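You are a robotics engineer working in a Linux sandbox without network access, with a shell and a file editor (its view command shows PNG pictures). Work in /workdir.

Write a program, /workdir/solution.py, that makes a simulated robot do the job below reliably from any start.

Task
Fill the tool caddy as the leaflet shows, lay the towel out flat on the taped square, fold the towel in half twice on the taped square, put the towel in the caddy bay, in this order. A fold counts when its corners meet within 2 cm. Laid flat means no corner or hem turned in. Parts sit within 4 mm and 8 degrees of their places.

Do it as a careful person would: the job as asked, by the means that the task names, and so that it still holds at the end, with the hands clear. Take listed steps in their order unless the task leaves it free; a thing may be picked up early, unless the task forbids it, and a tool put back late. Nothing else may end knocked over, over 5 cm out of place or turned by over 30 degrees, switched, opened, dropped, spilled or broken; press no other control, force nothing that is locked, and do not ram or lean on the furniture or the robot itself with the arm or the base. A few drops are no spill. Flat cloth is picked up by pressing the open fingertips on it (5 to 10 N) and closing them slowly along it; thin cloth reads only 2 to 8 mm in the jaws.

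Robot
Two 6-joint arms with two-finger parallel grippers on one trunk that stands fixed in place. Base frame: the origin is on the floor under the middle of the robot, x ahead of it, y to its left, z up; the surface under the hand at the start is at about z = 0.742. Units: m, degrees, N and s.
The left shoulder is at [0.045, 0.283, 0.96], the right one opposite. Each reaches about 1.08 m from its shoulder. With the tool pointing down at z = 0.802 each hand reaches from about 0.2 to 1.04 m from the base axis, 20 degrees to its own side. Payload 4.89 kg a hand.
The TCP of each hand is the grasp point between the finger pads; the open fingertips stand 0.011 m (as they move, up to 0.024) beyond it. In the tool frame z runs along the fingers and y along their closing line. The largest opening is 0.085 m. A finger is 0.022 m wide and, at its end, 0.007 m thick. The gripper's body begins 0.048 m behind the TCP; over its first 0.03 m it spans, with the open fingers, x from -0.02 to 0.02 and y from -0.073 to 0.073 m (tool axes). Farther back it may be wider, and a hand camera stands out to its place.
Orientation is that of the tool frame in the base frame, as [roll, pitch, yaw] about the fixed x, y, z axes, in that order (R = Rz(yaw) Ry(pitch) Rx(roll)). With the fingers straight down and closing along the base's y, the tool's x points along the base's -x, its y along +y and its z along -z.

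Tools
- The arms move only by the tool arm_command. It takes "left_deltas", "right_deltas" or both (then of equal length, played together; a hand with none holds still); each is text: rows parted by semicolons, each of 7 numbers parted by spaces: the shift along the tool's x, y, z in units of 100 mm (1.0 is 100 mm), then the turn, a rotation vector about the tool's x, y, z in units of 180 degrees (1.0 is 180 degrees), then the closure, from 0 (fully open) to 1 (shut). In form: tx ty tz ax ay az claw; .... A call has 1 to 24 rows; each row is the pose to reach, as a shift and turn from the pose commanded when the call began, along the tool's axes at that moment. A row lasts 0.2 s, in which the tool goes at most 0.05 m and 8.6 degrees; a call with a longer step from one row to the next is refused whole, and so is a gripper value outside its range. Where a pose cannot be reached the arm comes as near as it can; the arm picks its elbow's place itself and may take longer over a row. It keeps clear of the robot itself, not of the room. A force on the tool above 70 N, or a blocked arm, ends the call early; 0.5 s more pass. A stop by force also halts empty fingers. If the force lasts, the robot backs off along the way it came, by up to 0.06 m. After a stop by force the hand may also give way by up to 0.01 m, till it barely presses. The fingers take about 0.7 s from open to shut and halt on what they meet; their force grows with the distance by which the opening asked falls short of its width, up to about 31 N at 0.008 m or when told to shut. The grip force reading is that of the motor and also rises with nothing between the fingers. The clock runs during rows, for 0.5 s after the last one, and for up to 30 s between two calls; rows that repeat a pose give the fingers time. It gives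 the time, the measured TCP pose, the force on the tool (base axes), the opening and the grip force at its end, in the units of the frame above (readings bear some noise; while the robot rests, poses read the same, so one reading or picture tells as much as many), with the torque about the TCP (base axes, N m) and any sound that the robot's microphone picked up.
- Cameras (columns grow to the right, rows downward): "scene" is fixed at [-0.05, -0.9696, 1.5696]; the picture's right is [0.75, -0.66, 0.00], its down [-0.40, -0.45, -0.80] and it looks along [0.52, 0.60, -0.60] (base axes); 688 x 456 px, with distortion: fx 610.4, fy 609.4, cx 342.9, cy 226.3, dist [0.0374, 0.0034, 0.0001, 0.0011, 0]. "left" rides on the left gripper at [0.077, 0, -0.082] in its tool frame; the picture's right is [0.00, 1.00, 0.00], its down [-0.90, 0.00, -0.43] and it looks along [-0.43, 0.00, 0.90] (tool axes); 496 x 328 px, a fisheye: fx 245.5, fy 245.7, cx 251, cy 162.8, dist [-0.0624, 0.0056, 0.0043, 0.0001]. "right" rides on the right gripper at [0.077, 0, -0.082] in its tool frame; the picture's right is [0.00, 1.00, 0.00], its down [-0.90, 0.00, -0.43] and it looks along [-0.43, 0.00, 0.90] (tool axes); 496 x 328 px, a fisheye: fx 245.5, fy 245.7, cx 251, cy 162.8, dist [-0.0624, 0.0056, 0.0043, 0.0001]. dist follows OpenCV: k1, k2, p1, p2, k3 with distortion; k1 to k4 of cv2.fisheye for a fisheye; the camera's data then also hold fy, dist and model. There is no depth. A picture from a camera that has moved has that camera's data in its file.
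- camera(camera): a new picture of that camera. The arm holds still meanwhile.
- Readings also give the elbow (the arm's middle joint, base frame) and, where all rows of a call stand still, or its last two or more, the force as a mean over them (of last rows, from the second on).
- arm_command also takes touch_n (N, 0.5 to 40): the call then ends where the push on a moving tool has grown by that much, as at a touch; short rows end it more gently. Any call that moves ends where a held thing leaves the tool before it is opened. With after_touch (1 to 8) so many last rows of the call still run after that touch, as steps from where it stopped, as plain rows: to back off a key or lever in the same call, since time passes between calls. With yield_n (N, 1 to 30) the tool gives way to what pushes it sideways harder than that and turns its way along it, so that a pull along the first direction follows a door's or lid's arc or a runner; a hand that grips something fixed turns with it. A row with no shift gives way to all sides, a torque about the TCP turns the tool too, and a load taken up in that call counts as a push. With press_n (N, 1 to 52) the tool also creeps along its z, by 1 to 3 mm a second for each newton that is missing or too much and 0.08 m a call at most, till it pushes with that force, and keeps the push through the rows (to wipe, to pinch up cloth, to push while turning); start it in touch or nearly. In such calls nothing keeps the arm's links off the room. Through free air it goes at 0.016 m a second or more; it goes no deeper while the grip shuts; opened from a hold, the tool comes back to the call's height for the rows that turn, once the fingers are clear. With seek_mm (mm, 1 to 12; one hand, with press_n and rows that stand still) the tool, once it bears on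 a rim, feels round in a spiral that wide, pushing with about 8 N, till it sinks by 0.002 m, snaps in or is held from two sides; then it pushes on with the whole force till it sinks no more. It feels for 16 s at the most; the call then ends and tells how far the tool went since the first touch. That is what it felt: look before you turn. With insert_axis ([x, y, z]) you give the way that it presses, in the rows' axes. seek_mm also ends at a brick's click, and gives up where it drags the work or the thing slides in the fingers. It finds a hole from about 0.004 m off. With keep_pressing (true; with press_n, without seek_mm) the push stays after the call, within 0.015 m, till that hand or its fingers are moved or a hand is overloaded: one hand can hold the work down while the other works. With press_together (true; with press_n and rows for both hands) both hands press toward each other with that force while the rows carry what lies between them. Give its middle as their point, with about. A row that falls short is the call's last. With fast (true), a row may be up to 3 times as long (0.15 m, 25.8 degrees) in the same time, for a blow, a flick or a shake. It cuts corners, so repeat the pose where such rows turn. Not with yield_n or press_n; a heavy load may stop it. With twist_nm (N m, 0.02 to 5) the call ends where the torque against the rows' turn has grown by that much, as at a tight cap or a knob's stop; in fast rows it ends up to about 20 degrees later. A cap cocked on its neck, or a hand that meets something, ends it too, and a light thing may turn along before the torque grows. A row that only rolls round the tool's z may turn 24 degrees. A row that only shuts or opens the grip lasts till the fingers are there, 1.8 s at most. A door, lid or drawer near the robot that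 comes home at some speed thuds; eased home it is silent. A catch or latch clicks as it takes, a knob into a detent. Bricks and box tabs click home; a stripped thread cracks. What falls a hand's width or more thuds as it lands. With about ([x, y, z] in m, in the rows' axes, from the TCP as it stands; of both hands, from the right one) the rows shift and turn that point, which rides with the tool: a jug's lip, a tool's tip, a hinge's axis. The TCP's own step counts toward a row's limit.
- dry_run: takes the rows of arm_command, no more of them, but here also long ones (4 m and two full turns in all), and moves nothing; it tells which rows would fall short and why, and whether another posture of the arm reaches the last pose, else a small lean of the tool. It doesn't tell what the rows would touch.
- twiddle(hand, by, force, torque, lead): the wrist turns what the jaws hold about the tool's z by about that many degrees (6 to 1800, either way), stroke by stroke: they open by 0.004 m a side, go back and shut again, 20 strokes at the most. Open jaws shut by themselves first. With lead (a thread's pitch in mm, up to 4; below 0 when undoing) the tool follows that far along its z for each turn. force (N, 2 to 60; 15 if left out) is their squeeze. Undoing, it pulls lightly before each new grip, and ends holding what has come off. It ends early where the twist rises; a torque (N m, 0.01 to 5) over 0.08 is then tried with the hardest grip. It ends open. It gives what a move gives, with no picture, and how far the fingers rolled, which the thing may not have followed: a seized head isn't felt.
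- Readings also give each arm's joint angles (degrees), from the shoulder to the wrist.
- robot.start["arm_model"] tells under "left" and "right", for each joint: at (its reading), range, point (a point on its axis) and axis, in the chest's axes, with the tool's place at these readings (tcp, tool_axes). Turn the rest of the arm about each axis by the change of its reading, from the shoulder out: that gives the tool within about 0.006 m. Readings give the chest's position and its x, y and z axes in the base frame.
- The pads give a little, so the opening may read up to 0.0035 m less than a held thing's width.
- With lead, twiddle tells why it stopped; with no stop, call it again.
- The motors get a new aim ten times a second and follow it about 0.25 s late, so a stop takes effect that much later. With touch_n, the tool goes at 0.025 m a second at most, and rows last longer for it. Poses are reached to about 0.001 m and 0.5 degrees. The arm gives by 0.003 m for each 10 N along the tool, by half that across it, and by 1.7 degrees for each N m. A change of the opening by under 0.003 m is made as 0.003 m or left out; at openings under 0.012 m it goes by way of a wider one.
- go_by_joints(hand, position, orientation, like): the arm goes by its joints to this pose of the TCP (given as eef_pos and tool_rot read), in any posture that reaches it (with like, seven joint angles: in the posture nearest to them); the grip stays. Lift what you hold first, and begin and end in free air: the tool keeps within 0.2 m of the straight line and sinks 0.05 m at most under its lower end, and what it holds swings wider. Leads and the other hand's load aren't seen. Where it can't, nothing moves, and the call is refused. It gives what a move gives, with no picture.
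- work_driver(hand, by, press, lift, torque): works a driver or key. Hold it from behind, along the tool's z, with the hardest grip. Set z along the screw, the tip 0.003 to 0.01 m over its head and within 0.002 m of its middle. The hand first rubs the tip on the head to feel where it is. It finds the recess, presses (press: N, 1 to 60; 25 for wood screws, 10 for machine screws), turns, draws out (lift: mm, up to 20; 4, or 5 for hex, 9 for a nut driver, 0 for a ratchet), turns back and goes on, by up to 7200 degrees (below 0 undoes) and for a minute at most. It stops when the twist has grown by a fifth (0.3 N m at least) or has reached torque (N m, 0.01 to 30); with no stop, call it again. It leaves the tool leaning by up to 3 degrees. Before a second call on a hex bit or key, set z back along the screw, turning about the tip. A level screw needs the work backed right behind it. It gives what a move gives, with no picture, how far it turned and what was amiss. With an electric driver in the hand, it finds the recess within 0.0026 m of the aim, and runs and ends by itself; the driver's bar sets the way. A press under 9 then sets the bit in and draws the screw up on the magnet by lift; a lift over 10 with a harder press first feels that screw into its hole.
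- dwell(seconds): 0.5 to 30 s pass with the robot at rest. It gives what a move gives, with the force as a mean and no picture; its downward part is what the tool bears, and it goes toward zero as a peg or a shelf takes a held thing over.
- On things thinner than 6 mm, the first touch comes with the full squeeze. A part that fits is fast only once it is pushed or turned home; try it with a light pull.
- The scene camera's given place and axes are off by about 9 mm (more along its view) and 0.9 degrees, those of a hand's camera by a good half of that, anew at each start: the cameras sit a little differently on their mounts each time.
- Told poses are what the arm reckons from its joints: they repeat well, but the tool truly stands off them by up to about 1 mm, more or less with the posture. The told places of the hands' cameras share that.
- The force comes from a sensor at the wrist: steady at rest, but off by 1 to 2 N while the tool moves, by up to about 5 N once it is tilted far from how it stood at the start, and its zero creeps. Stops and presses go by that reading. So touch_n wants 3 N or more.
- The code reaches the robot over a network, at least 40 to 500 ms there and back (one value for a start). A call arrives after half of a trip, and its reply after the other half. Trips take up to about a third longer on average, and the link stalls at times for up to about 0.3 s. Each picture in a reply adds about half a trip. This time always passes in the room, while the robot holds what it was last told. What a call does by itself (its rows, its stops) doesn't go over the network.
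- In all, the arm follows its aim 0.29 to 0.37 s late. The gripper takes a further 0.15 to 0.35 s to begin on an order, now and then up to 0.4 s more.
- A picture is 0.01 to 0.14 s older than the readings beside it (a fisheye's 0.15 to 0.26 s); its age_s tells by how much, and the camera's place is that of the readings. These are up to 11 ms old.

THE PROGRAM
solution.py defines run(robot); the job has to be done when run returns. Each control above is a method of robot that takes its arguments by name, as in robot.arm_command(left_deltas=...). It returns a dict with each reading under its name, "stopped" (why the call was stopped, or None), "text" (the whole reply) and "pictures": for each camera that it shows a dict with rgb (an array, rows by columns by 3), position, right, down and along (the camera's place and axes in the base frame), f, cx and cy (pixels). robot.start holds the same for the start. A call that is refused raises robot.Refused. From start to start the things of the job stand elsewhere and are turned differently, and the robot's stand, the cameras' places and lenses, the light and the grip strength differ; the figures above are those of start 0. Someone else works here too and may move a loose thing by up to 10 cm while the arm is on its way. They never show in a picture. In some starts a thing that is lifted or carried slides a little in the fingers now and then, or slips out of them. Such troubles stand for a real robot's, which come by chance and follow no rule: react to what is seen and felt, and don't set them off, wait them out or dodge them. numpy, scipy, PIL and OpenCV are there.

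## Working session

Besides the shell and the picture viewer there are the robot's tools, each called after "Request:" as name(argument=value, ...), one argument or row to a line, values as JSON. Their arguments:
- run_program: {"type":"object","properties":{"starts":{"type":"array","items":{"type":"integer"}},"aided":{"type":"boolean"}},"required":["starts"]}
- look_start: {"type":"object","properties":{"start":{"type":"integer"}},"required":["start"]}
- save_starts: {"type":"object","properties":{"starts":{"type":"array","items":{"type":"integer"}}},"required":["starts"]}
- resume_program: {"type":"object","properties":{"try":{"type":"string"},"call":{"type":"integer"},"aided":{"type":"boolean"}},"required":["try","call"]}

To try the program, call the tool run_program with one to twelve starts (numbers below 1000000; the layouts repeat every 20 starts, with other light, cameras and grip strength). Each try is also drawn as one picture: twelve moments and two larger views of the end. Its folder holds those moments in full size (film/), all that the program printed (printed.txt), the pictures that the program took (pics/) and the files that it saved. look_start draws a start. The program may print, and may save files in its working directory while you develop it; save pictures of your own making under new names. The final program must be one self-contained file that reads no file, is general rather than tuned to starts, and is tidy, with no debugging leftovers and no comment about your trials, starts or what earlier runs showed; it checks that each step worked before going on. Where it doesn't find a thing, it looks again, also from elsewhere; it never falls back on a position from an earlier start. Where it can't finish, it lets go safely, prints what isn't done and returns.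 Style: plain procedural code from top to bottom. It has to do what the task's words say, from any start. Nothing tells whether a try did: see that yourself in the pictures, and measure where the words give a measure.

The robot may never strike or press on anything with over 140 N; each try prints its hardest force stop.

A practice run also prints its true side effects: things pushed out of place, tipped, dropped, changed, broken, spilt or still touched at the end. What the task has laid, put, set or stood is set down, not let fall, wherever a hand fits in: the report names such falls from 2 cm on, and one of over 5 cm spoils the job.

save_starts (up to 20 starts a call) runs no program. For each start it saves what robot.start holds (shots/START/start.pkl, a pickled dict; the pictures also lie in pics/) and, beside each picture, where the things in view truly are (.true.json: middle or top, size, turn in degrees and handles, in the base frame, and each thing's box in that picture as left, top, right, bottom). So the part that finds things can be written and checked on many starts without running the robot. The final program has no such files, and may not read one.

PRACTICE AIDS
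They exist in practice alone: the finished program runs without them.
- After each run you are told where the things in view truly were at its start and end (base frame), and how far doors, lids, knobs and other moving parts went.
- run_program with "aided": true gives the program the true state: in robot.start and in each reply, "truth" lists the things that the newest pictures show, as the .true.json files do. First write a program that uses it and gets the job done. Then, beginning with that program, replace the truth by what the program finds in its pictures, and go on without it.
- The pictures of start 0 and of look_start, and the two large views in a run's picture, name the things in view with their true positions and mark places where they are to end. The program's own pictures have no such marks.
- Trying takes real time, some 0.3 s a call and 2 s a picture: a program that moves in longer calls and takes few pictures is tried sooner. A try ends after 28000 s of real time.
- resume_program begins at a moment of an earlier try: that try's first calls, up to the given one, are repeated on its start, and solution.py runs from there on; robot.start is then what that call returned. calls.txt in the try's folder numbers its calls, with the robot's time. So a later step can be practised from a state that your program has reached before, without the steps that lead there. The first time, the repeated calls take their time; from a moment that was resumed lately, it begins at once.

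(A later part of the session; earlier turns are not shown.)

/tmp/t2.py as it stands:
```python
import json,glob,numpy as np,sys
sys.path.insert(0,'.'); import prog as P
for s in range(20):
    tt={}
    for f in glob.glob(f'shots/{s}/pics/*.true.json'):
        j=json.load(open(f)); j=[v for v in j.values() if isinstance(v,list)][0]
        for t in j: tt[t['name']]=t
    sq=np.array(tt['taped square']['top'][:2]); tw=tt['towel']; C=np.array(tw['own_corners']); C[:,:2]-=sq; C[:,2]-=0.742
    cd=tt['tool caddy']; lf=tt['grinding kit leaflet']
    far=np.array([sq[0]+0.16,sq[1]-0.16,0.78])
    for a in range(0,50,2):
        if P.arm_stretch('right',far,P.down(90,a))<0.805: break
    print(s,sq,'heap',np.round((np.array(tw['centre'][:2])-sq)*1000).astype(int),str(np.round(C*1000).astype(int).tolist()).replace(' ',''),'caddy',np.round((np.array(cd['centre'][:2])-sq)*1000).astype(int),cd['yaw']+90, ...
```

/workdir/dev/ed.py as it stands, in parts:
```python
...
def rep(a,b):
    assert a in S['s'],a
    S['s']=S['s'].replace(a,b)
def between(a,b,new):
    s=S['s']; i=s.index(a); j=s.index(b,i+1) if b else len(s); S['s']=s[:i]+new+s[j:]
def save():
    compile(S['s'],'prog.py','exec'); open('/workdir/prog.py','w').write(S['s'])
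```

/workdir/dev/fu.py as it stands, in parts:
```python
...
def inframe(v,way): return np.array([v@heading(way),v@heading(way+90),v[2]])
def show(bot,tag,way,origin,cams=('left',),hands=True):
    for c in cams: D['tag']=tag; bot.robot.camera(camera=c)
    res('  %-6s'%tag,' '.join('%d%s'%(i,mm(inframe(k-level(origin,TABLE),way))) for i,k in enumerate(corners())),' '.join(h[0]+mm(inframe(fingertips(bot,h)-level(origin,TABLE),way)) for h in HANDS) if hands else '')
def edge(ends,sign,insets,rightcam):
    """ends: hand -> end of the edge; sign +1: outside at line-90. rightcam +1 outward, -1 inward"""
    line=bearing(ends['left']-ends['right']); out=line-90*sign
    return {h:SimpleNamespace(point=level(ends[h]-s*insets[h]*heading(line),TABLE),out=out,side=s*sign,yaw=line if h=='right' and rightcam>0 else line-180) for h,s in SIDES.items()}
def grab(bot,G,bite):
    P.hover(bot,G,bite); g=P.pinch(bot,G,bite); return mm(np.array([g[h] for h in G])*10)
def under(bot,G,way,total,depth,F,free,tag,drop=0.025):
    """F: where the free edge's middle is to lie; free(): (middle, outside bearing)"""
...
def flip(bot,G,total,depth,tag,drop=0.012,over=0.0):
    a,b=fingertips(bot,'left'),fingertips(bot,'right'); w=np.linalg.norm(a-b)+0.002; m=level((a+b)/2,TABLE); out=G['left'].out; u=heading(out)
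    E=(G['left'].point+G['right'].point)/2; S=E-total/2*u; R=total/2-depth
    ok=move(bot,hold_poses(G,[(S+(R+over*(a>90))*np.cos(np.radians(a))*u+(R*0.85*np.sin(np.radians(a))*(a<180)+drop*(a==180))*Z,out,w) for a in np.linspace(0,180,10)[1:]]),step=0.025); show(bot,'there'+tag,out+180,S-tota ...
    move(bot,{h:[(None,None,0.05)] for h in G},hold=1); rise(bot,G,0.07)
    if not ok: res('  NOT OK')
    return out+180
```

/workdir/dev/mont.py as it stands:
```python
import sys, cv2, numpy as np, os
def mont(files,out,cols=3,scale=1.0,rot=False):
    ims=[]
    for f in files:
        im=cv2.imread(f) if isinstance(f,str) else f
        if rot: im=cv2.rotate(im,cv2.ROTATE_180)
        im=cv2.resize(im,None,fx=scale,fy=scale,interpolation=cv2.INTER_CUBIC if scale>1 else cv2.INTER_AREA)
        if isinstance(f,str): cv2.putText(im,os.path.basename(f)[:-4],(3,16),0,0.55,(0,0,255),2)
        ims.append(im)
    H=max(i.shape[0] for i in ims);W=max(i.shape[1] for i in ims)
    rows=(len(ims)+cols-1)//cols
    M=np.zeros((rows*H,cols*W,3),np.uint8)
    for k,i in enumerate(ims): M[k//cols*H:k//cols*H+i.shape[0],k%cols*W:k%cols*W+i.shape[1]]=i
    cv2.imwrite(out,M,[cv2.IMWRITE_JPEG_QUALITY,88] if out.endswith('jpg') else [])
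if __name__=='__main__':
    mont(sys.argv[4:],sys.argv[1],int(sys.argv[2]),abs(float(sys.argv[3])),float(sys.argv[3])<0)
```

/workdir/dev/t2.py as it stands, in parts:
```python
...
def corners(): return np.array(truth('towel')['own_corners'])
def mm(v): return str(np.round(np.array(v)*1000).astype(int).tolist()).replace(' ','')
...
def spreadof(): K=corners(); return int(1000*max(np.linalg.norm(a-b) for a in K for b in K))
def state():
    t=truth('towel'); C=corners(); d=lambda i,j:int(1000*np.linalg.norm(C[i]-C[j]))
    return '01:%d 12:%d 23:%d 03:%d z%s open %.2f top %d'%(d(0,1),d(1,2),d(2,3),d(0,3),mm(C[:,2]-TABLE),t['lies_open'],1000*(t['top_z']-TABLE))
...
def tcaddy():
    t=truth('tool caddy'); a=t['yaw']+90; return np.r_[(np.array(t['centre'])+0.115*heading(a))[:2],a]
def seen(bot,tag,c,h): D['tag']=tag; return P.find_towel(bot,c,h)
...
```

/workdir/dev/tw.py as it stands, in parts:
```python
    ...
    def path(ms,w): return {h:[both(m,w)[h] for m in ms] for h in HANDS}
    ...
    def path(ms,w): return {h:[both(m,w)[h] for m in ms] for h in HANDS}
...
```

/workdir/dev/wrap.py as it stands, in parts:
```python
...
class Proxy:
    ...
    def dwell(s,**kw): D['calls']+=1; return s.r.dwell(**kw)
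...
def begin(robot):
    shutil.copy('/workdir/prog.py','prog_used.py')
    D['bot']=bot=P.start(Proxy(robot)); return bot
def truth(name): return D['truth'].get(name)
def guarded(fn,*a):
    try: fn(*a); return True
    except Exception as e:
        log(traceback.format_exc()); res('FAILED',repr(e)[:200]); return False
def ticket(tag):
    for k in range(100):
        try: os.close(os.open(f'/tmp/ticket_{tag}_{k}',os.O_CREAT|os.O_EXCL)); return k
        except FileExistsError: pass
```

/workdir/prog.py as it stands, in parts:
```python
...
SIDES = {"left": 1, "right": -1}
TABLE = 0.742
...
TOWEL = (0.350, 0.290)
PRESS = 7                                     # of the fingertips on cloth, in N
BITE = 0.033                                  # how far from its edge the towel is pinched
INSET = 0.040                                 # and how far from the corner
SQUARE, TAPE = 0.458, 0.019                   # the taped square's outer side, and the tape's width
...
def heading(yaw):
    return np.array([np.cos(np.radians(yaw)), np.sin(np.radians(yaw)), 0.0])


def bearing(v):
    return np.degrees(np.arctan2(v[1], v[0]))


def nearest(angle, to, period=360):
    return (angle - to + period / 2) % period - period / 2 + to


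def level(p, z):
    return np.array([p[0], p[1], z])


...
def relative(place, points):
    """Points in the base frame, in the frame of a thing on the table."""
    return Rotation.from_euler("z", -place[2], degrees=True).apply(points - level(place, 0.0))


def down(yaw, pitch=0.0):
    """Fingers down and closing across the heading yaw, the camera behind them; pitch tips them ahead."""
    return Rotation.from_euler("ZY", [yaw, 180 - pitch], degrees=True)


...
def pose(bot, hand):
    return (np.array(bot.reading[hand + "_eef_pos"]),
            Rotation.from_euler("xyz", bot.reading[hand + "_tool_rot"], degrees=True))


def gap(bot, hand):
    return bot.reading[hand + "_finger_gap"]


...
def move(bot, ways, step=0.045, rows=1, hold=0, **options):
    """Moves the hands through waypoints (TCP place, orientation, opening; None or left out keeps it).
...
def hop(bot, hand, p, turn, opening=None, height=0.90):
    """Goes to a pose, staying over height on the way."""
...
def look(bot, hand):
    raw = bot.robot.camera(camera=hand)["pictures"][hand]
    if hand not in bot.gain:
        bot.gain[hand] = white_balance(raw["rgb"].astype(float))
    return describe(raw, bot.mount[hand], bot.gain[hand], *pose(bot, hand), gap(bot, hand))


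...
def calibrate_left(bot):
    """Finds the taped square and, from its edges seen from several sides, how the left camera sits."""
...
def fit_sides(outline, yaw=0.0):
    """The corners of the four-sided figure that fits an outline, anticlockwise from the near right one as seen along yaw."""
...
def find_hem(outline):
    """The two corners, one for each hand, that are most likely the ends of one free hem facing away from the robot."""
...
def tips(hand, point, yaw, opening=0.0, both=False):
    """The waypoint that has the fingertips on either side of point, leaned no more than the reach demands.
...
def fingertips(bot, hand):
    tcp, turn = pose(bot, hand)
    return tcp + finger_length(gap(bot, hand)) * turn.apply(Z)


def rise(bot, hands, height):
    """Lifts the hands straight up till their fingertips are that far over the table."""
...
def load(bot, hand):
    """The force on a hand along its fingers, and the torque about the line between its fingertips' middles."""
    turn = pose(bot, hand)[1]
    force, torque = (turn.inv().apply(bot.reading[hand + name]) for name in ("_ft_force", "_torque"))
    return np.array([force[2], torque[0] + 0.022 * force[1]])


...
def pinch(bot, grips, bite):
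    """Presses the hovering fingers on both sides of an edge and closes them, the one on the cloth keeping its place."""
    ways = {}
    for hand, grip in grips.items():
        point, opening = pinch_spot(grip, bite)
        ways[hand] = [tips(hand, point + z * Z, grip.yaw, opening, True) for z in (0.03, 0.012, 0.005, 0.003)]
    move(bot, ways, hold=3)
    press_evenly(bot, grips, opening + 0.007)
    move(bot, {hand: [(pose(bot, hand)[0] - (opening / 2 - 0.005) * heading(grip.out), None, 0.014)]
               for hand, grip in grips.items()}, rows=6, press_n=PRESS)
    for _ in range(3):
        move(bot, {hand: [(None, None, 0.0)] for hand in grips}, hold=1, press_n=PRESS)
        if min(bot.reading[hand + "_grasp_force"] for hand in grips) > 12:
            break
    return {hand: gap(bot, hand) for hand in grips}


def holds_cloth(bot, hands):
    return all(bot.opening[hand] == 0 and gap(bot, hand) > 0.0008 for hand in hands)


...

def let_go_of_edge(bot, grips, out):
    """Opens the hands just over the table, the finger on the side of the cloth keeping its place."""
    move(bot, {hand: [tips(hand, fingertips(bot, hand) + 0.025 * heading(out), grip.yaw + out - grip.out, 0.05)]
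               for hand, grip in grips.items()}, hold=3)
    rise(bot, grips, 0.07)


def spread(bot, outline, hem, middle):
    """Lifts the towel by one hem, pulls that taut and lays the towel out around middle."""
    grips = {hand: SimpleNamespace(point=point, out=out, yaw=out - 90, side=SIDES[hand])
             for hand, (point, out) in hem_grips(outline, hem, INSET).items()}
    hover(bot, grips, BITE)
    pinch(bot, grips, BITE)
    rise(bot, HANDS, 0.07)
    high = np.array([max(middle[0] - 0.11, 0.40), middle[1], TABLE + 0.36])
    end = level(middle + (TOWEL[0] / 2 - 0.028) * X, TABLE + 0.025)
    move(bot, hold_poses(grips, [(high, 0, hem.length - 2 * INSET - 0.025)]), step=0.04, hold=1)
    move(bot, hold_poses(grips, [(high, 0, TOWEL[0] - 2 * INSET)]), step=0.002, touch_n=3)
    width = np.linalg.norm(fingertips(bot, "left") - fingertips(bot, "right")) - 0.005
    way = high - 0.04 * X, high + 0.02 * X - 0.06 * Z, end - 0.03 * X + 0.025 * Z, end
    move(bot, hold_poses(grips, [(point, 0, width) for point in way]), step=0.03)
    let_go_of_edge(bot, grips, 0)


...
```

```bash
cd /workdir; cat solution.py; echo ------; cat dev/fu.py; echo ------; cat dev/t2.py; echo -----; cat dev/wrap.py; echo ----; cat dev/ed.py dev/off.py dev/res.sh dev/show2.py dev/raw.py
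```

```text
import sys; sys.path.insert(0,'/workdir/dev')
from fu import *
def job(bot):
    k=ticket('l'); sign=(1,1,-1)[k%3]; second=('under','flip')[k//3%2]; P.INSET=(0.035,0.05)[k//6]
    res(k,'far' if sign>0 else 'near',second,P.INSET)
    hop(bot,'right',np.array([0.40,-0.40,1.05]),down(45)); look(bot,'right')
    calibrate_left(bot); sq=level(bot.square,TABLE); bot.caddy=tcaddy(); mid=sq+[-0.02,0.02,0]
    o=seen(bot,'heap',sq-[0.07,0.06,0],0.35); hem=find_hem(o)
    P.spread(bot,o,hem,mid)
    seen(bot,'flat',mid,0.45); res('lay',state(),mm(corners().mean(axis=0)-mid))
    if truth('towel')['lies_open']<0.93: return
    K=corners(); held,fr=((2,3),(1,0)) if sign>0 else ((1,0),(2,3))
    G=edge({'left':K[held[0]],'right':K[held[1]]},sign,dict(left=P.INSET,right=P.INSET),-1); res('  grab',grab(bot,G,0.033))
    c=sq+[-0.02,0,0]; way=30-90*sign
    def free(): K=corners(); return (K[fr[0]]+K[fr[1]])/2,bearing(K[fr[0]]-K[fr[1]])-90*sign
    way=under(bot,G,way,0.35,0.030,c+0.0875*heading(way),free,'1')
    o=seen(bot,'once',c,0.35); K=corners(); res('  ONCE',mm(inframe(K[held[0]]-K[fr[0]],way)),mm(inframe(K[held[1]]-K[fr[1]],way)),state())
    if max(np.linalg.norm(K[1]-K[2]),np.linalg.norm(K[0]-K[3]))>0.03: return
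    line=way+90*sign; Q=fit_sides(o,line)   # near right, far right, far left, near left as seen along line
    s2=1 if sq[0]<0.58 else -1; ends={'left':Q[2],'right':Q[1]} if s2>0 else {'left':Q[3],'right':Q[0]}
    G=edge(ends,s2,dict(left=0.03,right=0.03),1); wd=np.linalg.norm(ends['left']-ends['right']); res('  grab',s2,grab(bot,G,0.036),mm(wd))
    fr=(0,3) if s2>0 else (1,2); way=115-90*s2
    def free():
        K=corners(); return (K[fr[0]]+K[fr[1]])/2+sign*wd/2*heading(115),way
    if second=='under': under(bot,G,way,0.29,0.033,c+0.05*heading(way),free,'2')
    else: way=flip(bot,G,0.29,0.033,'2')
    seen(bot,'twice',c,0.3); show(bot,'twice',way,corners()[fr[0]],(),False); res('  SPREAD',spreadof(),'top',truth('towel')['top_z'])
def run(robot):
    guarded(job,begin(robot))
------
"""fold experiments"""
import sys; sys.path.insert(0,'/workdir/dev')
from t2 import *
def inframe(v,way): return np.array([v@heading(way),v@heading(way+90),v[2]])
def show(bot,tag,way,origin,cams=('left',),hands=True):
    for c in cams: D['tag']=tag; bot.robot.camera(camera=c)
    res('  %-6s'%tag,' '.join('%d%s'%(i,mm(inframe(k-level(origin,TABLE),way))) for i,k in enumerate(corners())),' '.join(h[0]+mm(inframe(fingertips(bot,h)-level(origin,TABLE),way)) for h in HANDS) if hands else '')
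def edge(ends,sign,insets,rightcam):
    """ends: hand -> end of the edge; sign +1: outside at line-90. rightcam +1 outward, -1 inward"""
    line=bearing(ends['left']-ends['right']); out=line-90*sign
    return {h:SimpleNamespace(point=level(ends[h]-s*insets[h]*heading(line),TABLE),out=out,side=s*sign,yaw=line if h=='right' and rightcam>0 else line-180) for h,s in SIDES.items()}
def grab(bot,G,bite):
    P.hover(bot,G,bite); g=P.pinch(bot,G,bite); return mm(np.array([g[h] for h in G])*10)
def under(bot,G,way,total,depth,F,free,tag,drop=0.025):
    """F: where the free edge's middle is to lie; free(): (middle, outside bearing)"""
    a,b=fingertips(bot,'left'),fingertips(bot,'right'); w=np.linalg.norm(a-b)+0.002; m=level((a+b)/2,TABLE); out=G['left'].out; way=nearest(way,out); F=level(F,TABLE)
    u=heading(way); u0=heading(out); L=total-depth; R=total/2-depth; top=L+0.04
    ok=move(bot,hold_poses(G,[(m-0.01*u0+0.07*Z,out,w),(m-0.35*L*u0+0.85*L*Z,out,w),(F+top*Z,(out+way)/2,w),(F+0.05*u+top*Z,way,w)]),step=0.035,hold=3)
    show(bot,'hang'+tag,way,F,('left','scene'))
    ok&=move(bot,hold_poses(G,[(F+0.035*u+(L+0.005)*Z,way,w),(F-(total/2+0.03)*u+R*Z,way,w)]),step=0.025); show(bot,'back'+tag,way,F,('left','right','scene'))
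    E,way2=free(); way2=nearest(way2,way); u2=heading(way2); S=level(E,TABLE)-total/2*u2
    ok&=move(bot,hold_poses(G,[(S+R*np.cos(np.radians(a))*u2+R*np.sin(np.radians(a))*Z,way2,w) for a in np.linspace(90,np.degrees(np.arcsin(drop/R)),6)]),step=0.02); show(bot,'there'+tag,way,F,('left','right'))
    P.let_go_of_edge(bot,G,way2)
    if not ok: res('  NOT OK')
    return way2
def flip(bot,G,total,depth,tag,drop=0.012,over=0.0):
    a,b=fingertips(bot,'left'),fingertips(bot,'right'); w=np.linalg.norm(a-b)+0.002; m=level((a+b)/2,TABLE); out=G['left'].out; u=heading(out)
    E=(G['left'].point+G['right'].point)/2; S=E-total/2*u; R=total/2-depth
    ok=move(bot,hold_poses(G,[(S+(R+over*(a>90))*np.cos(np.radians(a))*u+(R*0.85*np.sin(np.radians(a))*(a<180)+drop*(a==180))*Z,out,w) for a in np.linspace(0,180,10)[1:]]),step=0.025); show(bot,'there'+tag,out+180,S-total/2*u,('left','scene'))
    move(bot,{h:[(None,None,0.05)] for h in G},hold=1); rise(bot,G,0.07)
    if not ok: res('  NOT OK')
    return out+180
------
"""dev helpers for the towel code in prog.py"""
import sys; sys.path.insert(0,'/workdir/dev')
from wrap import *
from prog import *
def corners(): return np.array(truth('towel')['own_corners'])
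def mm(v): return str(np.round(np.array(v)*1000).astype(int).tolist()).replace(' ','')
def rel(i,j): K=corners(); return '%d-%d:%s'%(i,j,mm(K[i]-K[j]))
def spreadof(): K=corners(); return int(1000*max(np.linalg.norm(a-b) for a in K for b in K))
def state():
    t=truth('towel'); C=corners(); d=lambda i,j:int(1000*np.linalg.norm(C[i]-C[j]))
    return '01:%d 12:%d 23:%d 03:%d z%s open %.2f top %d'%(d(0,1),d(1,2),d(2,3),d(0,3),mm(C[:,2]-TABLE),t['lies_open'],1000*(t['top_z']-TABLE))
def rels(b=1): return ' '.join(rel(i,b) for i in range(4) if i!=b)+' top %d SPREAD %d'%(1000*(truth('towel')['top_z']-TABLE),spreadof())
def peek(bot,tag='peek'): D['tag']=tag; look(bot,'left')
def tcaddy():
    t=truth('tool caddy'); a=t['yaw']+90; return np.r_[(np.array(t['centre'])+0.115*heading(a))[:2],a]
def seen(bot,tag,c,h): D['tag']=tag; return P.find_towel(bot,c,h)
def spy_pinch():
    """logs how far the corners moved in each pinch"""
    orig=P.pinch
    def spy(bot,spots,opening,drifts):
        K=corners(); g=orig(bot,spots,opening,drifts); msg=' '.join('%s%.1f'%(h[0],1000*g[h]) for h in g)
        if D.get('spy'): peek(bot,'pinched'); msg+=' moved '+mm((corners()-K)[:,:2])
        res('   pinch',msg); return g
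    P.pinch=spy
def resume(robot,square,caddy=None):
    bot=begin(robot); bot.square=np.array(square,float); bot.caddy=caddy
    for h in HANDS: bot.opening[h]=0.0 if gap(bot,h)<0.009 else min(OPEN,gap(bot,h))
    return bot
def dry(bot,ways):
    deltas={}
    for h,way in ways.items():
        o,R=pose(bot,h); back=R.inv()
        deltas[h+'_deltas']=';'.join(' '.join('%.5f'%v for v in [*back.apply(p-o)*10,*(back*t).as_rotvec()/np.pi,np.clip(1-g/OPEN,0,1)]) for p,t,g in way)
    try: return bot.robot.dry_run(**deltas)['text']
    except Exception as e: return 'REFUSED '+str(e)
-----
"""dev harness: logs calls, saves pictures with truth."""
import sys, pickle, time, builtins, traceback, os, shutil, inspect
sys.path.insert(0,'/workdir')
import numpy as np
import prog as P
D={'n':0,'calls':0,'t0':time.time(),'truth':{},'bot':None}
def log(*a):
    with open('log.txt','a') as f: builtins.print(*a,file=f)
def res(*a):
    with open('res.txt','a') as f: builtins.print(*a,file=f)
    log('##',*a)
SKIP=('move','travel','hop','look','look_from','arm_command','camera','where','f','<lambda>','<module>','wrapped','carry_part','rise','view_towel','<dictcomp>','spy')
def where():
    fr=sys._getframe(1)
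    while fr and (fr.f_code.co_name in SKIP or fr.f_code.co_filename.endswith('wrap.py')): fr=fr.f_back
    part=fr.f_locals.get('part') if fr else None
    return (fr.f_code.co_name if fr else '?')+('-'+part.name if hasattr(part,'name') else '')
def short(v):
    if isinstance(v,np.ndarray): return str(np.round(v,4).tolist()).replace(' ','') if v.size<13 else 'arr%s'%(v.shape,)
    if isinstance(v,(tuple,list)): return '('+','.join(short(x) for x in v[:8])+')'
    if isinstance(v,(float,np.floating)): return '%.4f'%v
    if isinstance(v,dict): return v.get('name') or '{'+','.join('%s:%s'%(k,short(x)) for k,x in v.items())+'}'
    if hasattr(v,'__dict__'): return 'ns'
    return str(v)[:60]
class Proxy:
    def __init__(s,robot): s.r=robot; s.start=robot.start; s.Refused=robot.Refused; s.note(robot.start)
    def note(s,r):
        for t in r.get('truth') or []: D['truth'][t['name']]=t
    def arm_command(s,**kw):
        r=s.r.arm_command(**kw); D['calls']+=1
        hs=[h for h in P.HANDS if h+'_deltas' in kw]
        extra=[l[:170] for l in r['text'].split('\n') if l and not l.startswith(('clock','left_','right_','chest','left joints','right joints'))]
        log('%3d %6.1f %4.0f %-18s'%(D['calls'],r['clock'],time.time()-D['t0'],where()),' | '.join('%s %s F%s%s gap %.4f g%.0f'%(h[0],r[h+'_eef_pos'],r[h+'_ft_force'],' T%s R%s'%(r[h+'_torque'],r[h+'_tool_rot']) if 'press_n' in kw or D.get('torque') else '',r[h+'_finger_gap'],r[h+'_grasp_force']) for h in hs).replace(', ',','),{k:v for k,v in kw.items() if 'deltas' not in k} or '',extra or '')
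        return r
    def dwell(s,**kw): D['calls']+=1; return s.r.dwell(**kw)
    def dry_run(s,**kw): D['calls']+=1; return s.r.dry_run(**kw)
    def go_by_joints(s,**kw): D['calls']+=1; return s.r.go_by_joints(**kw)
    def camera(s,camera):
        r=s.r.camera(camera=camera); D['calls']+=1; D['n']+=1; s.note(r); bot=D['bot']; tag=D.pop('tag',None) or where()
        d=dict(pic=r['pictures'][camera],truth=r.get('truth'),r={k:v for k,v in bot.reading.items() if k not in('pictures','truth','arm_model')},tag=tag,cam=camera)
        if camera in bot.gain: d.update(gain=bot.gain[camera],mount=bot.mount[camera])
        pickle.dump(d,open('p%03d_%s_%s.pkl'%(D['n'],camera,tag),'wb'))
        log('%3d   pic %d %s %s'%(D['calls'],D['n'],camera,tag))
        return r
def watch(*names):
    for name in names:
        def make(fn,name):
            def wrapped(*a,**k):
                v=fn(*a,**k); log('      %s(%s) -> %s'%(name,','.join(x.name for x in a if hasattr(x,'name')),short(v))); return v
            return wrapped
        setattr(P,name,make(getattr(P,name),name))
def begin(robot):
    shutil.copy('/workdir/prog.py','prog_used.py')
    D['bot']=bot=P.start(Proxy(robot)); return bot
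def truth(name): return D['truth'].get(name)
def guarded(fn,*a):
    try: fn(*a); return True
    except Exception as e:
        log(traceback.format_exc()); res('FAILED',repr(e)[:200]); return False
def ticket(tag):
    for k in range(100):
        try: os.close(os.open(f'/tmp/ticket_{tag}_{k}',os.O_CREAT|os.O_EXCL)); return k
        except FileExistsError: pass
----
"""tiny editing helpers: from ed import *; rep(a,b); between(a,b,new); save()"""
S={'s':open('/workdir/prog.py').read()}
def rep(a,b):
    assert a in S['s'],a
    S['s']=S['s'].replace(a,b)
def between(a,b,new):
    s=S['s']; i=s.index(a); j=s.index(b,i+1) if b else len(s); S['s']=s[:i]+new+s[j:]
def save():
    compile(S['s'],'prog.py','exec'); open('/workdir/prog.py','w').write(S['s'])
import sys; sys.path.insert(0,'/workdir'); sys.path.insert(0,'/workdir/dev')
import prog as P, numpy as np, cv2, time, glob, pickle
from vis0 import load,T,N,top,virt
from mont import mont
from scipy.spatial.transform import Rotation as Rot
def desc(d,mount=None,gain=None):
    h=d['cam']; r=d['r']
    if gain is None: gain=d.get('gain'); gain=P.white_balance(d['pic']['rgb'].astype(float)) if gain is None else gain
    if mount is None: mount=d.get('mount',np.zeros(6))
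    return P.describe(d['pic'],mount,gain,np.array(r[h+'_eef_pos']),Rot.from_euler('xyz',r[h+'_tool_rot'],degrees=True),r[h+'_finger_gap'])
def true_caddy(d):
    t=T(d,'tool caddy'); a=t['yaw']+90; return np.r_[(np.array(t['centre'])+0.115*P.heading(a))[:2],a]
def true_tray(d):
    t=T(d,'white drying tray'); return np.r_[t['centre'][:2],t['yaw']+90]
def err(a,b): return None if a is None else '[%.1f %.1f %.1f]'%(1000*(a[0]-b[0]),1000*(a[1]-b[1]),P.nearest(a[2]-b[2],0) if len(a)>2 and len(b)>2 else 0)
def classes(p):
    im=p.white[...,None]*[220,220,220]+p.blue[...,None]*[255,0,0]+p.green[...,None]*[0,160,0]+p.yellow[...,None]*[0,255,255]+p.red[...,None]*[0,0,255]
    return (im.clip(0,255)*(0.4+0.6*p.free[...,None])).astype(np.uint8)
def shown(p): return ((p.rgb[...,::-1]*200).clip(0,255)*(0.5+0.5*p.free[...,None])+(1-p.free[...,None])*[60,0,60]).clip(0,255).astype(np.uint8)
for f in $(ls runs/$1_start*/res.txt); do echo "$(head -1 $f | cut -d' ' -f1) $f"; done | sort -n | while read k f; do echo "[$(echo $f | sed 's/.*start//;s/\/.*//')] $(cat $f)"; done
import sys; sys.path.insert(0,'/workdir/dev')
from off import *
import re
# show2.py half cols px runglob:tag[:index] ...
half=float(sys.argv[1]); cols=int(sys.argv[2]); px=int(sys.argv[3]); ims=[]
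for a in sys.argv[4:]:
    run,tag,*ix=a.split(':')
    for dr in sorted(glob.glob('/workdir/runs/'+run),key=lambda s:int(s.split('start')[1])):
        ds=load(dr.split('/')[-1],tag)
        if ix and ds: ds=[ds[int(ix[0])]]
        for d in ds:
            p=desc(d); t=T(d,'towel') if d['truth'] else None
            c=t['centre'] if t else p.position
            g=P.grid((c[0],c[1],180),(2*half,2*half),2*half/px,P.TABLE+0.003)
            im=(np.stack([P.sample(p,p.rgb[...,k],g) for k in (2,1,0)],-1)*210).clip(0,255).astype(np.uint8).copy()
            for i,q in enumerate(np.array(t['own_corners']) if t else []):
                q=p.position+(q-p.position)*(P.TABLE+0.003-p.position[2])/(q[2]-p.position[2])
                uv=(int((half-(q[1]-c[1]))*px/2/half),int((half-(q[0]-c[0]))*px/2/half)); cv2.circle(im,uv,2,(255,0,0),-1); cv2.putText(im,str(i),(uv[0]+3,uv[1]+12),0,0.4,(255,0,0),1)
            cv2.putText(im,dr.split('start')[1]+' '+tag,(3,12),0,0.45,(0,0,0),1); ims.append(im)
import os
if os.path.exists('/workdir/v/a.png'): os.remove('/workdir/v/a.png')
mont(ims,'/workdir/v/a.png',cols,1)
import sys,glob,pickle,cv2,numpy as np,os,re
sys.path.insert(0,'/workdir/dev')
# raw.py cols scale 'runglob:regex' ...   (raw pictures side by side) 
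cols=int(sys.argv[1]); sc=float(sys.argv[2]); ims=[]
for a in sys.argv[3:]:
    run,rx=a.split(':')
    for dr in sorted(glob.glob('/workdir/runs/'+run),key=lambda s:int(s.split('start')[1])):
        for f in sorted(glob.glob(dr+'/p*.pkl')):
            if not re.search(rx,os.path.basename(f)): continue
            d=pickle.load(open(f,'rb')); im=d['pic']['rgb'][...,::-1].copy()
            if d['cam']=='scene': im=im[40:328+40,60:496+60] if not os.environ.get('CROP') else cv2.resize(im[eval(os.environ['CROP'])],(496,328),interpolation=cv2.INTER_CUBIC)
            im=cv2.resize(im,None,fx=sc,fy=sc,interpolation=cv2.INTER_AREA if sc<1 else cv2.INTER_CUBIC)
            cv2.putText(im,dr.split('start')[1]+' '+os.path.basename(f)[5:-4],(3,14),0,0.5,(0,255,255),1); ims.append(im)
while len(ims)%cols: ims.append(np.zeros_like(ims[0]))
cv2.imwrite('/workdir/v/a.png',np.vstack([np.hstack(ims[i:i+cols]) for i in range(0,len(ims),cols)]))
```

```bash
cd /workdir; bash dev/res.sh 032 | cut -c1-190; d=$(ls -d runs/032_start174); grep -n "pinch\|press_evenly" $d/log.txt | cut -c1-330 | head -14
```

```text
[166] 0 far under 0.035
lay 01:290 12:353 23:278 03:352 z[1,1,1,2] open 0.97 top 11 [22,4,1]
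  grab [23,27]
  hang1  0[69,-152,33] 1[21,121,29] 2[54,140,354] 3[69,-128,368] l[49,104,357] r[50,-100,356]
  back1  0[76,-166,32] 1[29,110,12] 2[48,139,339] 3[69,-130,365] l[42,103,342] r[50,-101,353]
  there1 0[52,-196,6] 1[31,93,1] 2[8,127,297] 3[49,-138,335] l[4,91,299] r[30,-109,323]
  NOT OK
FAILED Unfinished('an arm was stopped on its way')
[167] 1 far under 0.035
lay 01:175 12:252 23:288 03:187 z[1,6,1,3] open 0.65 top 30 [86,-32,3]
[178] 2 near under 0.035
lay 01:289 12:348 23:286 03:350 z[2,1,1,1] open 0.94 top 15 [22,-7,1]
  grab [27,23]
  hang1  0[-37,127,352] 1[70,-127,351] 2[50,-145,27] 3[-46,128,36] l[52,-105,356] r[-31,96,358]
  back1  0[-35,127,352] 1[62,-131,341] 2[42,-131,16] 3[-54,141,39] l[46,-107,346] r[-31,96,358]
  there1 0[-83,128,37] 1[19,-133,20] 2[48,-134,11] 3[-66,136,12] l[1,-110,25] r[-78,96,38]
  NOT OK
  ONCE [15,5,-5] [26,0,-3] 01:288 12:16 23:293 03:26 z[1,1,6,4] open 0.53 top 15
  grab -1 [23,48] 191
  hang2  0[52,-97,293] 1[53,-87,31] 2[23,95,1] 3[59,113,157] l[50,-65,294] r[49,66,293]
  back2  0[-173,-99,112] 1[10,-82,18] 2[14,113,14] 3[-94,114,12] l[-176,-67,112] r[-175,67,116]
  there2 0[-22,14,25] 1[-95,-51,21] 2[21,110,12] 3[-68,170,5] l[-24,45,26] r[-25,178,25]
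  twice  0[118,72,1] 1[0,0,19] 2[118,161,10] 3[30,221,6] 
  SPREAD 223 top 0.773
[177] 3 far flip 0.035
lay 01:289 12:346 23:293 03:349 z[1,1,4,1] open 0.97 top 12 [18,-6,2]
  grab [47,25]
  hang1  0[67,-170,43] 1[30,113,27] 2[58,144,356] 3[66,-135,376] l[52,110,356] r[53,-107,357]
  back1  0[54,-182,40] 1[31,103,12] 2[49,145,340] 3[64,-136,371] l[43,111,341] r[52,-108,353]
  there1 0[30,-193,18] 1[30,90,1] 2[25,137,313] 3[47,-143,349] l[17,104,313] r[35,-114,331]
  NOT OK
FAILED Unfinished('an arm was stopped on its way')
[160] 4 far flip 0.035
lay 01:289 12:351 23:286 03:345 z[1,1,1,2] open 0.95 top 15 [21,6,1]
  grab [36,32]
  hang1  0[49,-148,28] 1[50,135,29] 2[55,144,357] 3[58,-141,355] l[49,108,357] r[49,-108,356]
  back1  0[48,-155,4] 1[34,127,1] 2[39,146,325] 3[51,-142,331] l[35,109,324] r[41,-109,333]
  there1 0[26,-166,1] 1[38,120,1] 2[11,142,297] 3[39,-143,317] l[8,105,297] r[29,-110,318]
  NOT OK
FAILED Unfinished('an arm was stopped on its way')
[164] 5 near flip 0.035
lay 01:285 12:354 23:292 03:348 z[1,1,1,2] open 0.98 top 10 [22,-6,1]
  grab [24,36]
  hang1  0[-39,130,358] 1[69,-131,358] 2[62,-147,31] 3[-27,130,32] l[51,-102,358] r[-27,97,357]
  back1  0[-38,129,357] 1[60,-135,347] 2[58,-136,19] 3[-50,133,34] l[46,-104,347] r[-26,97,356]
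  there1 0[-76,121,27] 1[33,-141,25] 2[59,-138,12] 3[-62,129,12] l[15,-112,25] r[-66,88,25]
  NOT OK
  ONCE [18,5,-7] [22,-1,0] 01:288 12:19 23:294 03:22 z[3,1,8,3] open 0.51 top 21
FAILED Unfinished('an arm was stopped on its way')
[162] 6 far under 0.05
lay 01:281 12:303 23:287 03:340 z[1,7,1,1] open 0.88 top 27 [37,-12,2]
[169] 7 far under 0.05
lay 01:289 12:350 23:286 03:354 z[1,1,1,1] open 0.97 top 15 [26,-2,1]
  grab [28,36]
  hang1  0[60,-147,29] 1[19,124,29] 2[72,135,352] 3[77,-127,359] l[50,93,356] r[51,-91,357]
  back1  0[50,-157,29] 1[46,113,11] 2[60,140,339] 3[78,-126,357] l[42,93,342] r[51,-91,355]
  there1 0[35,-164,23] 1[26,100,1] 2[45,140,326] 3[73,-126,350] l[30,92,327] r[46,-92,348]
  NOT OK
FAILED Unfinished('an arm was stopped on its way')
[174] 8 near under 0.05
lay 01:290 12:341 23:286 03:354 z[4,1,1,1] open 0.96 top 15 [26,-3,2]
  grab [57,36]
  hang1  0[-7,129,355] 1[75,-117,352] 2[80,-148,31] 3[-26,125,27] l[47,-92,356] r[-15,86,356]
  back1  0[-8,129,354] 1[69,-121,342] 2[60,-140,18] 3[-36,136,29] l[43,-93,346] r[-15,86,355]
  there1 0[-38,120,24] 1[44,-120,22] 2[65,-142,9] 3[-42,133,8] l[12,-102,25] r[-49,79,25]
  NOT OK
  ONCE [14,14,-5] [23,-2,-1] 01:278 12:20 23:294 03:23 z[2,1,6,3] open 0.51 top 16
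  grab -1 [40,48] 185
  hang2  0[57,-92,299] 1[39,-87,33] 2[33,-77,25] 3[49,-61,293] l[49,-64,294] r[49,64,294]
  back2  0[-168,-91,117] 1[13,-87,7] 2[28,-78,1] 3[-174,-60,110] l[-175,-63,112] r[-175,64,114]
  there2 0[-8,-82,31] 1[10,-88,6] 2[26,-79,1] 3[-15,-51,24] l[-15,-53,26] r[-15,74,25]
  twice  0[10,7,15] 1[0,0,6] 2[16,9,1] 3[10,36,3] 
  SPREAD 37 top 0.775
[173] 9 far flip 0.05
lay 01:284 12:353 23:291 03:355 z[1,1,1,1] open 0.98 top 10 [23,-8,1]
  grab [29,23]
  hang1  0[44,-147,28] 1[53,131,26] 2[74,136,354] 3[74,-132,356] l[51,97,357] r[50,-95,357]
  back1  0[26,-157,14] 1[28,105,1] 2[59,134,323] 3[69,-130,341] l[35,97,325] r[43,-96,341]
  there1 0[5,-158,8] 1[28,100,1] 2[46,132,310] 3[63,-132,334] l[22,95,311] r[38,-96,334]
  NOT OK
FAILED Unfinished('an arm was stopped on its way')
[175] 10 far flip 0.05
lay 01:284 12:348 23:289 03:354 z[1,1,1,1] open 0.95 top 15 [21,-7,1]
  grab [31,47]
  hang1  0[77,-137,28] 1[-3,119,31] 2[41,135,354] 3[82,-110,364] l[25,91,358] r[50,-88,356]
  back1  0[84,-156,30] 1[30,112,12] 2[49,135,339] 3[81,-115,362] l[30,93,342] r[50,-88,355]
  there1 0[67,-174,18] 1[21,92,1] 2[26,127,310] 3[74,-114,347] l[7,85,313] r[42,-92,340]
  NOT OK
FAILED Unfinished('an arm was stopped on its way')
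[171] 11 near flip 0.05
lay 01:266 12:316 23:283 03:290 z[1,1,1,1] open 0.81 top 33 [21,-9,1]
21: 20   31.2   45 pinch              l [0.6447,0.2793,0.7668] F[0.3,0.0,0.8] gap 0.0496 g0 | r [0.6893,0.1177,0.7669] F[-0.8,-0.4,0.8] gap 0.0491 g0  
22: 21   32.8   49 press_evenly       l [0.6449,0.2792,0.7637] F[-0.2,-0.4,8.7] T[-0.25,0.09,0.02] R[-179.7,0.3,156.2] gap 0.0504 g2 | r [0.6891,0.118,0.7653] F[-0.7,-1.8,7.8] T[-0.01,0.15,0.03] R[-179.9,-0.1,85.5] gap 0.0500 g1 {'press_n': 7} 
23: 22   34.4   53 press_evenly       l [0.6451,0.2794,0.7637] F[-1.3,0.4,7.5] T[-0.17,0.1,-0.02] R[-179.4,0.4,156.1] gap 0.0500 g2 | r [0.6895,0.1179,0.7654] F[-0.7,-0.8,6.1] T[-0.05,0.05,0.0] R[-179.7,-0.1,85.6] gap 0.0496 g1 {'press_n': 7} 
24: 23   35.9   59 press_evenly       l [0.6449,0.2799,0.7635] F[0.6,-0.7,6.9] T[-0.14,0.03,0.01] R[-178.8,0.4,156.1] gap 0.0500 g2 | r [0.6894,0.1182,0.765] F[-0.1,0.7,5.9] T[0.01,0.02,-0.02] R[-179.0,0.0,85.6] gap 0.0496 g1 {'press_n': 7} 
25: 24   37.4   63 press_evenly       l [0.6451,0.2801,0.7639] F[-1.0,1.3,7.9] T[0.24,-0.03,0.03] R[-177.8,0.2,156.1] gap 0.0504 g2 | r [0.6895,0.1182,0.7653] F[0.4,0.1,6.2] T[-0.05,-0.28,0.04] R[-178.0,0.0,85.4] gap 0.0500 g1 {'press_n': 7} 
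26: 25   38.9   68 press_evenly       l [0.6452,0.2801,0.7639] F[-0.5,1.2,7.4] T[0.25,0.01,0.03] R[-177.7,0.2,156.1] gap 0.0504 g2 | r [0.69,0.1182,0.7651] F[0.4,1.2,7.6] T[-0.06,-0.29,0.03] R[-178.1,0.0,85.4] gap 0.0500 g2 {'press_n': 7} 
27: 26   40.4   72 press_evenly       l [0.645,0.2799,0.7635] F[0.1,1.2,6.4] T[0.11,0.05,0.03] R[-178.6,0.3,156.1] gap 0.0500 g2 | r [0.6895,0.1182,0.7651] F[-0.6,-0.3,6.6] T[-0.05,-0.31,-0.03] R[-178.6,-0.1,85.4] gap 0.0496 g1 {'press_n': 7} 
28: 27   42.0   77 press_evenly       l [0.645,0.2798,0.7635] F[0.0,1.4,7.1] T[0.15,0.04,0.03] R[-178.6,0.3,156.1] gap 0.0500 g1 | r [0.6897,0.1184,0.765] F[-1.4,-1.3,7.4] T[0.01,0.07,0.02] R[-179.1,0.0,85.5] gap 0.0500 g2 {'press_n': 7} 
29: 28   44.1   83 pinch              l [0.6376,0.2622,0.7668] F[0.2,1.3,5.9] T[-0.07,0.08,0.01] R[-178.5,0.1,156.0] gap 0.0141 g0 | r [0.6701,0.1199,0.7682] F[0.1,0.9,6.3] T[-0.06,-0.07,0.0] R[-179.7,-0.1,85.4] gap 0.0137 g0 {'press_n': 7} 
30: 29   46.2   91 pinch              l [0.6374,0.2618,0.7673] F[-0.1,1.5,6.8] T[-0.03,0.04,0.01] R[-178.4,0.5,156.0] gap 0.0023 g24 | r [0.6704,0.12,0.7686] F[0.7,-0.3,7.1] T[-0.1,0.03,-0.01] R[-179.7,0.1,85.3] gap 0.0023 g24 {'press_n': 7} 
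44: 42   83.2  173 pinch              l [0.4943,0.3223,0.7671] F[-0.1,-0.2,0.2] gap 0.0483 g0 | r [0.483,0.1324,0.7667] F[-0.5,0.1,0.4] gap 0.0481 g0  
45: 43   84.8  177 press_evenly       l [0.4956,0.3223,0.7636] F[0.2,0.1,7.6] T[-0.06,-0.22,0.02] R[179.5,0.2,86.4] gap 0.0491 g2 | r [0.4838,0.1325,0.7654] F[-0.5,-0.8,6.6] T[-0.1,-0.28,-0.04] R[179.8,-0.2,86.8] gap 0.0487 g1 {'press_n': 7} 
46: 44   86.3  181 press_evenly       l [0.4952,0.3223,0.7636] F[0.1,1.0,7.4] T[0.01,-0.11,0.02] R[179.1,0.1,86.4] gap 0.0491 g1 | r [0.4839,0.1325,0.7651] F[-0.6,0.0,5.9] T[-0.17,-0.26,-0.02] R[179.4,-0.2,86.7] gap 0.0487 g1 {'press_n': 7} 
47: 45   87.8  185 press_evenly       l [0.4952,0.3223,0.7636] F[0.2,0.8,7.4] T[0.0,-0.1,0.02] R[179.1,0.1,86.4] gap 0.0491 g1 | r [0.483,0.1325,0.7649] F[-0.1,0.9,6.2] T[-0.06,-0.17,0.01] R[178.7,-0.1,86.7] gap 0.0483 g0 {'press_n': 7} 
```

```bash
cd /workdir; cat > /tmp/e.py <<'EOF'
import sys; sys.path.insert(0,'/workdir/dev')
from ed import *
between('''    move(bot, {hand: [(pose(bot, hand)[0] - (opening / 2 - 0.005)''','def holds_cloth','''    shares = [*zip(np.linspace(0.15, 0.85, 5), np.linspace(opening, 0.02, 6)[1:]), (1.0, 0.0)]
    move(bot, {hand: [(pose(bot, hand)[0] - share * (opening / 2 - 0.005) * heading(grip.out), None, width)
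                      for share, width in shares] for hand, grip in grips.items()}, hold=4, press_n=PRESS)
    for _ in range(4):
        if min(bot.reading[hand + "_grasp_force"] for hand in grips) < 12:
            bot.reading = bot.robot.dwell(seconds=0.5)
    return {hand: gap(bot, hand) for hand in grips}


''')
rep("yaw=out - 90, side=SIDES[hand])","yaw=out - 90 * SIDES[hand], side=SIDES[hand])")
rep("(TOWEL[0] / 2 - 0.028) * X","(TOWEL[0] / 2 - 0.050) * X")
rep("INSET = 0.040 ","INSET = 0.036 ")
save()
EOF
python3 /tmp/e.py
ls shots | head -30; cat > /tmp/c.py <<'EOF'
import sys; sys.path.insert(0,'/workdir/dev')
from off import *
import json
for s in range(20):
    fs=glob.glob(f'/workdir/shots/{s}/pics/*scene*.true.json')
    if not fs: continue
    tr=json.load(open(fs[0])); tr=tr if isinstance(tr,list) else tr.get('things') or tr
    t={x['name']:x for x in tr}
    K=np.array(t['towel']['own_corners']); c=t['tool caddy']; a=c['yaw']+90; cad=np.r_[(np.array(c['centre'])+0.115*P.heading(a))[:2],a]
    print(s,'corner3 in caddy frame',np.round(P.relative(cad,K[3])[:2],3),'caddy yaw',round(P.nearest(a,0)),'line23',round(P.bearing(K[2]-K[3])),round(np.linalg.norm(K[2]-K[3]),3))
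EOF
python3 /tmp/c.py
```

```text
0
1
10
11
12
13
14
15
16
17
18
19
2
3
4
5
6
7
8
9
0 corner3 in caddy frame [0.023 0.307] caddy yaw -3 line23 129 0.195
1 corner3 in caddy frame [-0.076  0.285] caddy yaw -3 line23 132 0.266
2 corner3 in caddy frame [-0.271  0.098] caddy yaw -71 line23 106 0.24
3 corner3 in caddy frame [-0.289  0.009] caddy yaw -92 line23 113 0.25
4 corner3 in caddy frame [-0.096  0.193] caddy yaw -13 line23 119 0.242
5 corner3 in caddy frame [-0.052  0.274] caddy yaw -4 line23 132 0.23
6 corner3 in caddy frame [-0.096  0.331] caddy yaw -2 line23 110 0.203
7 corner3 in caddy frame [-0.084  0.243] caddy yaw -10 line23 114 0.239
8 corner3 in caddy frame [-0.01   0.291] caddy yaw 3 line23 123 0.242
9 corner3 in caddy frame [-0.019  0.225] caddy yaw 0 line23 114 0.259
10 corner3 in caddy frame [0.013 0.271] caddy yaw -4 line23 104 0.254
11 corner3 in caddy frame [-0.     0.305] caddy yaw -1 line23 134 0.244
12 corner3 in caddy frame [-0.086  0.205] caddy yaw -4 line23 102 0.237
13 corner3 in caddy frame [-0.008  0.194] caddy yaw 7 line23 108 0.257
14 corner3 in caddy frame [0.003 0.235] caddy yaw 3 line23 112 0.254
15 corner3 in caddy frame [0.006 0.287] caddy yaw 0 line23 106 0.237
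16 corner3 in caddy frame [-0.032  0.291] caddy yaw -2 line23 121 0.235
17 corner3 in caddy frame [-0.093  0.256] caddy yaw 4 line23 104 0.238
18 corner3 in caddy frame [-0.082  0.27 ] caddy yaw 1 line23 112 0.253
19 corner3 in caddy frame [0.039 0.254] caddy yaw 0 line23 103 0.253
```

```bash
cd /workdir; cat > /tmp/e.py <<'EOF'
import sys; sys.path.insert(0,'/workdir/dev')
from ed import *
between('def let_go_of_edge','def spread','''def let_go_of_edge(bot, grips, out):
    """Opens the hands just over the table, then strokes the freed edge outward with the leading fingers."""
    move(bot, {hand: [(None, None, 0.025)] for hand in grips})
    move(bot, {hand: [tips(hand, fingertips(bot, hand) + 0.015 * heading(out), grip.yaw + out - grip.out, 0.055)]
               for hand, grip in grips.items()}, hold=3)
    rise(bot, grips, 0.07)


''')
rep("(TOWEL[0] / 2 - 0.050) * X","(TOWEL[0] / 2 - 0.028) * X")
save()
EOF
python3 /tmp/e.py
cat > solution.py <<'EOF'
import sys; sys.path.insert(0,'/workdir/dev')
from fu import *
def job(bot):
    k=ticket('m'); sign=(1,-1)[k%2]; second=('under','flip','under')[k//2%3]
    res(k,'far' if sign>0 else 'near',second)
    hop(bot,'right',np.array([0.40,-0.40,1.05]),down(45)); look(bot,'right')
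    calibrate_left(bot); sq=level(bot.square,TABLE); bot.caddy=tcaddy(); mid=sq+[-0.015,0.03,0]
    o=seen(bot,'heap',sq-[0.07,0.06,0],0.35); hem=find_hem(o)
    P.spread(bot,o,hem,mid)
    seen(bot,'flat',mid,0.45); res('lay',state(),mm(corners().mean(axis=0)-mid))
    if truth('towel')['lies_open']<0.93: return
    K=corners(); held,fr=((2,3),(1,0)) if sign>0 else ((1,0),(2,3))
    G=edge({'left':K[held[0]],'right':K[held[1]]},sign,dict(left=P.INSET,right=P.INSET),1); res('  grab',grab(bot,G,0.033))
    c=sq+[-0.02,0,0]; way=30-90*sign
    def free(): K=corners(); return (K[fr[0]]+K[fr[1]])/2,bearing(K[fr[0]]-K[fr[1]])-90*sign
    way=under(bot,G,way,0.35,0.027,c+0.0875*heading(way),free,'1')
    o=seen(bot,'once',c,0.35); K=corners(); res('  ONCE',mm(inframe(K[held[0]]-K[fr[0]],way)),mm(inframe(K[held[1]]-K[fr[1]],way)),state())
    if max(np.linalg.norm(K[1]-K[2]),np.linalg.norm(K[0]-K[3]))>0.03: return
    line=way+90*sign; Q=fit_sides(o,line)   # near right, far right, far left, near left as seen along line
    s2=1 if sq[0]<0.58 else -1; ends={'left':Q[2],'right':Q[1]} if s2>0 else {'left':Q[3],'right':Q[0]}
    G=edge(ends,s2,dict(left=0.033,right=0.033),1); wd=np.linalg.norm(ends['left']-ends['right']); res('  grab',s2,grab(bot,G,0.036),mm(wd))
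    fr=(0,3) if s2>0 else (1,2); way=115-90*s2
    def free():
        K=corners(); return (K[fr[0]]+K[fr[1]])/2+sign*wd/2*heading(115),way
    if second=='under': under(bot,G,way,0.29,0.030,c+0.05*heading(way),free,'2')
    else: way=flip(bot,G,0.29,0.033,'2')
    seen(bot,'twice',c,0.3); show(bot,'twice',way,corners()[fr[0]],(),False); res('  SPREAD',spreadof(),'top',truth('towel')['top_z'])
def run(robot):
    guarded(job,begin(robot))
EOF
sed -i "s/show(bot,'hang'+tag,way,F,('left','scene'))/pass/; s/show(bot,'back'+tag,way,F,('left','right','scene'))/show(bot,'back'+tag,way,F,('left','right'))/" dev/fu.py
```

```text
(no output)
```

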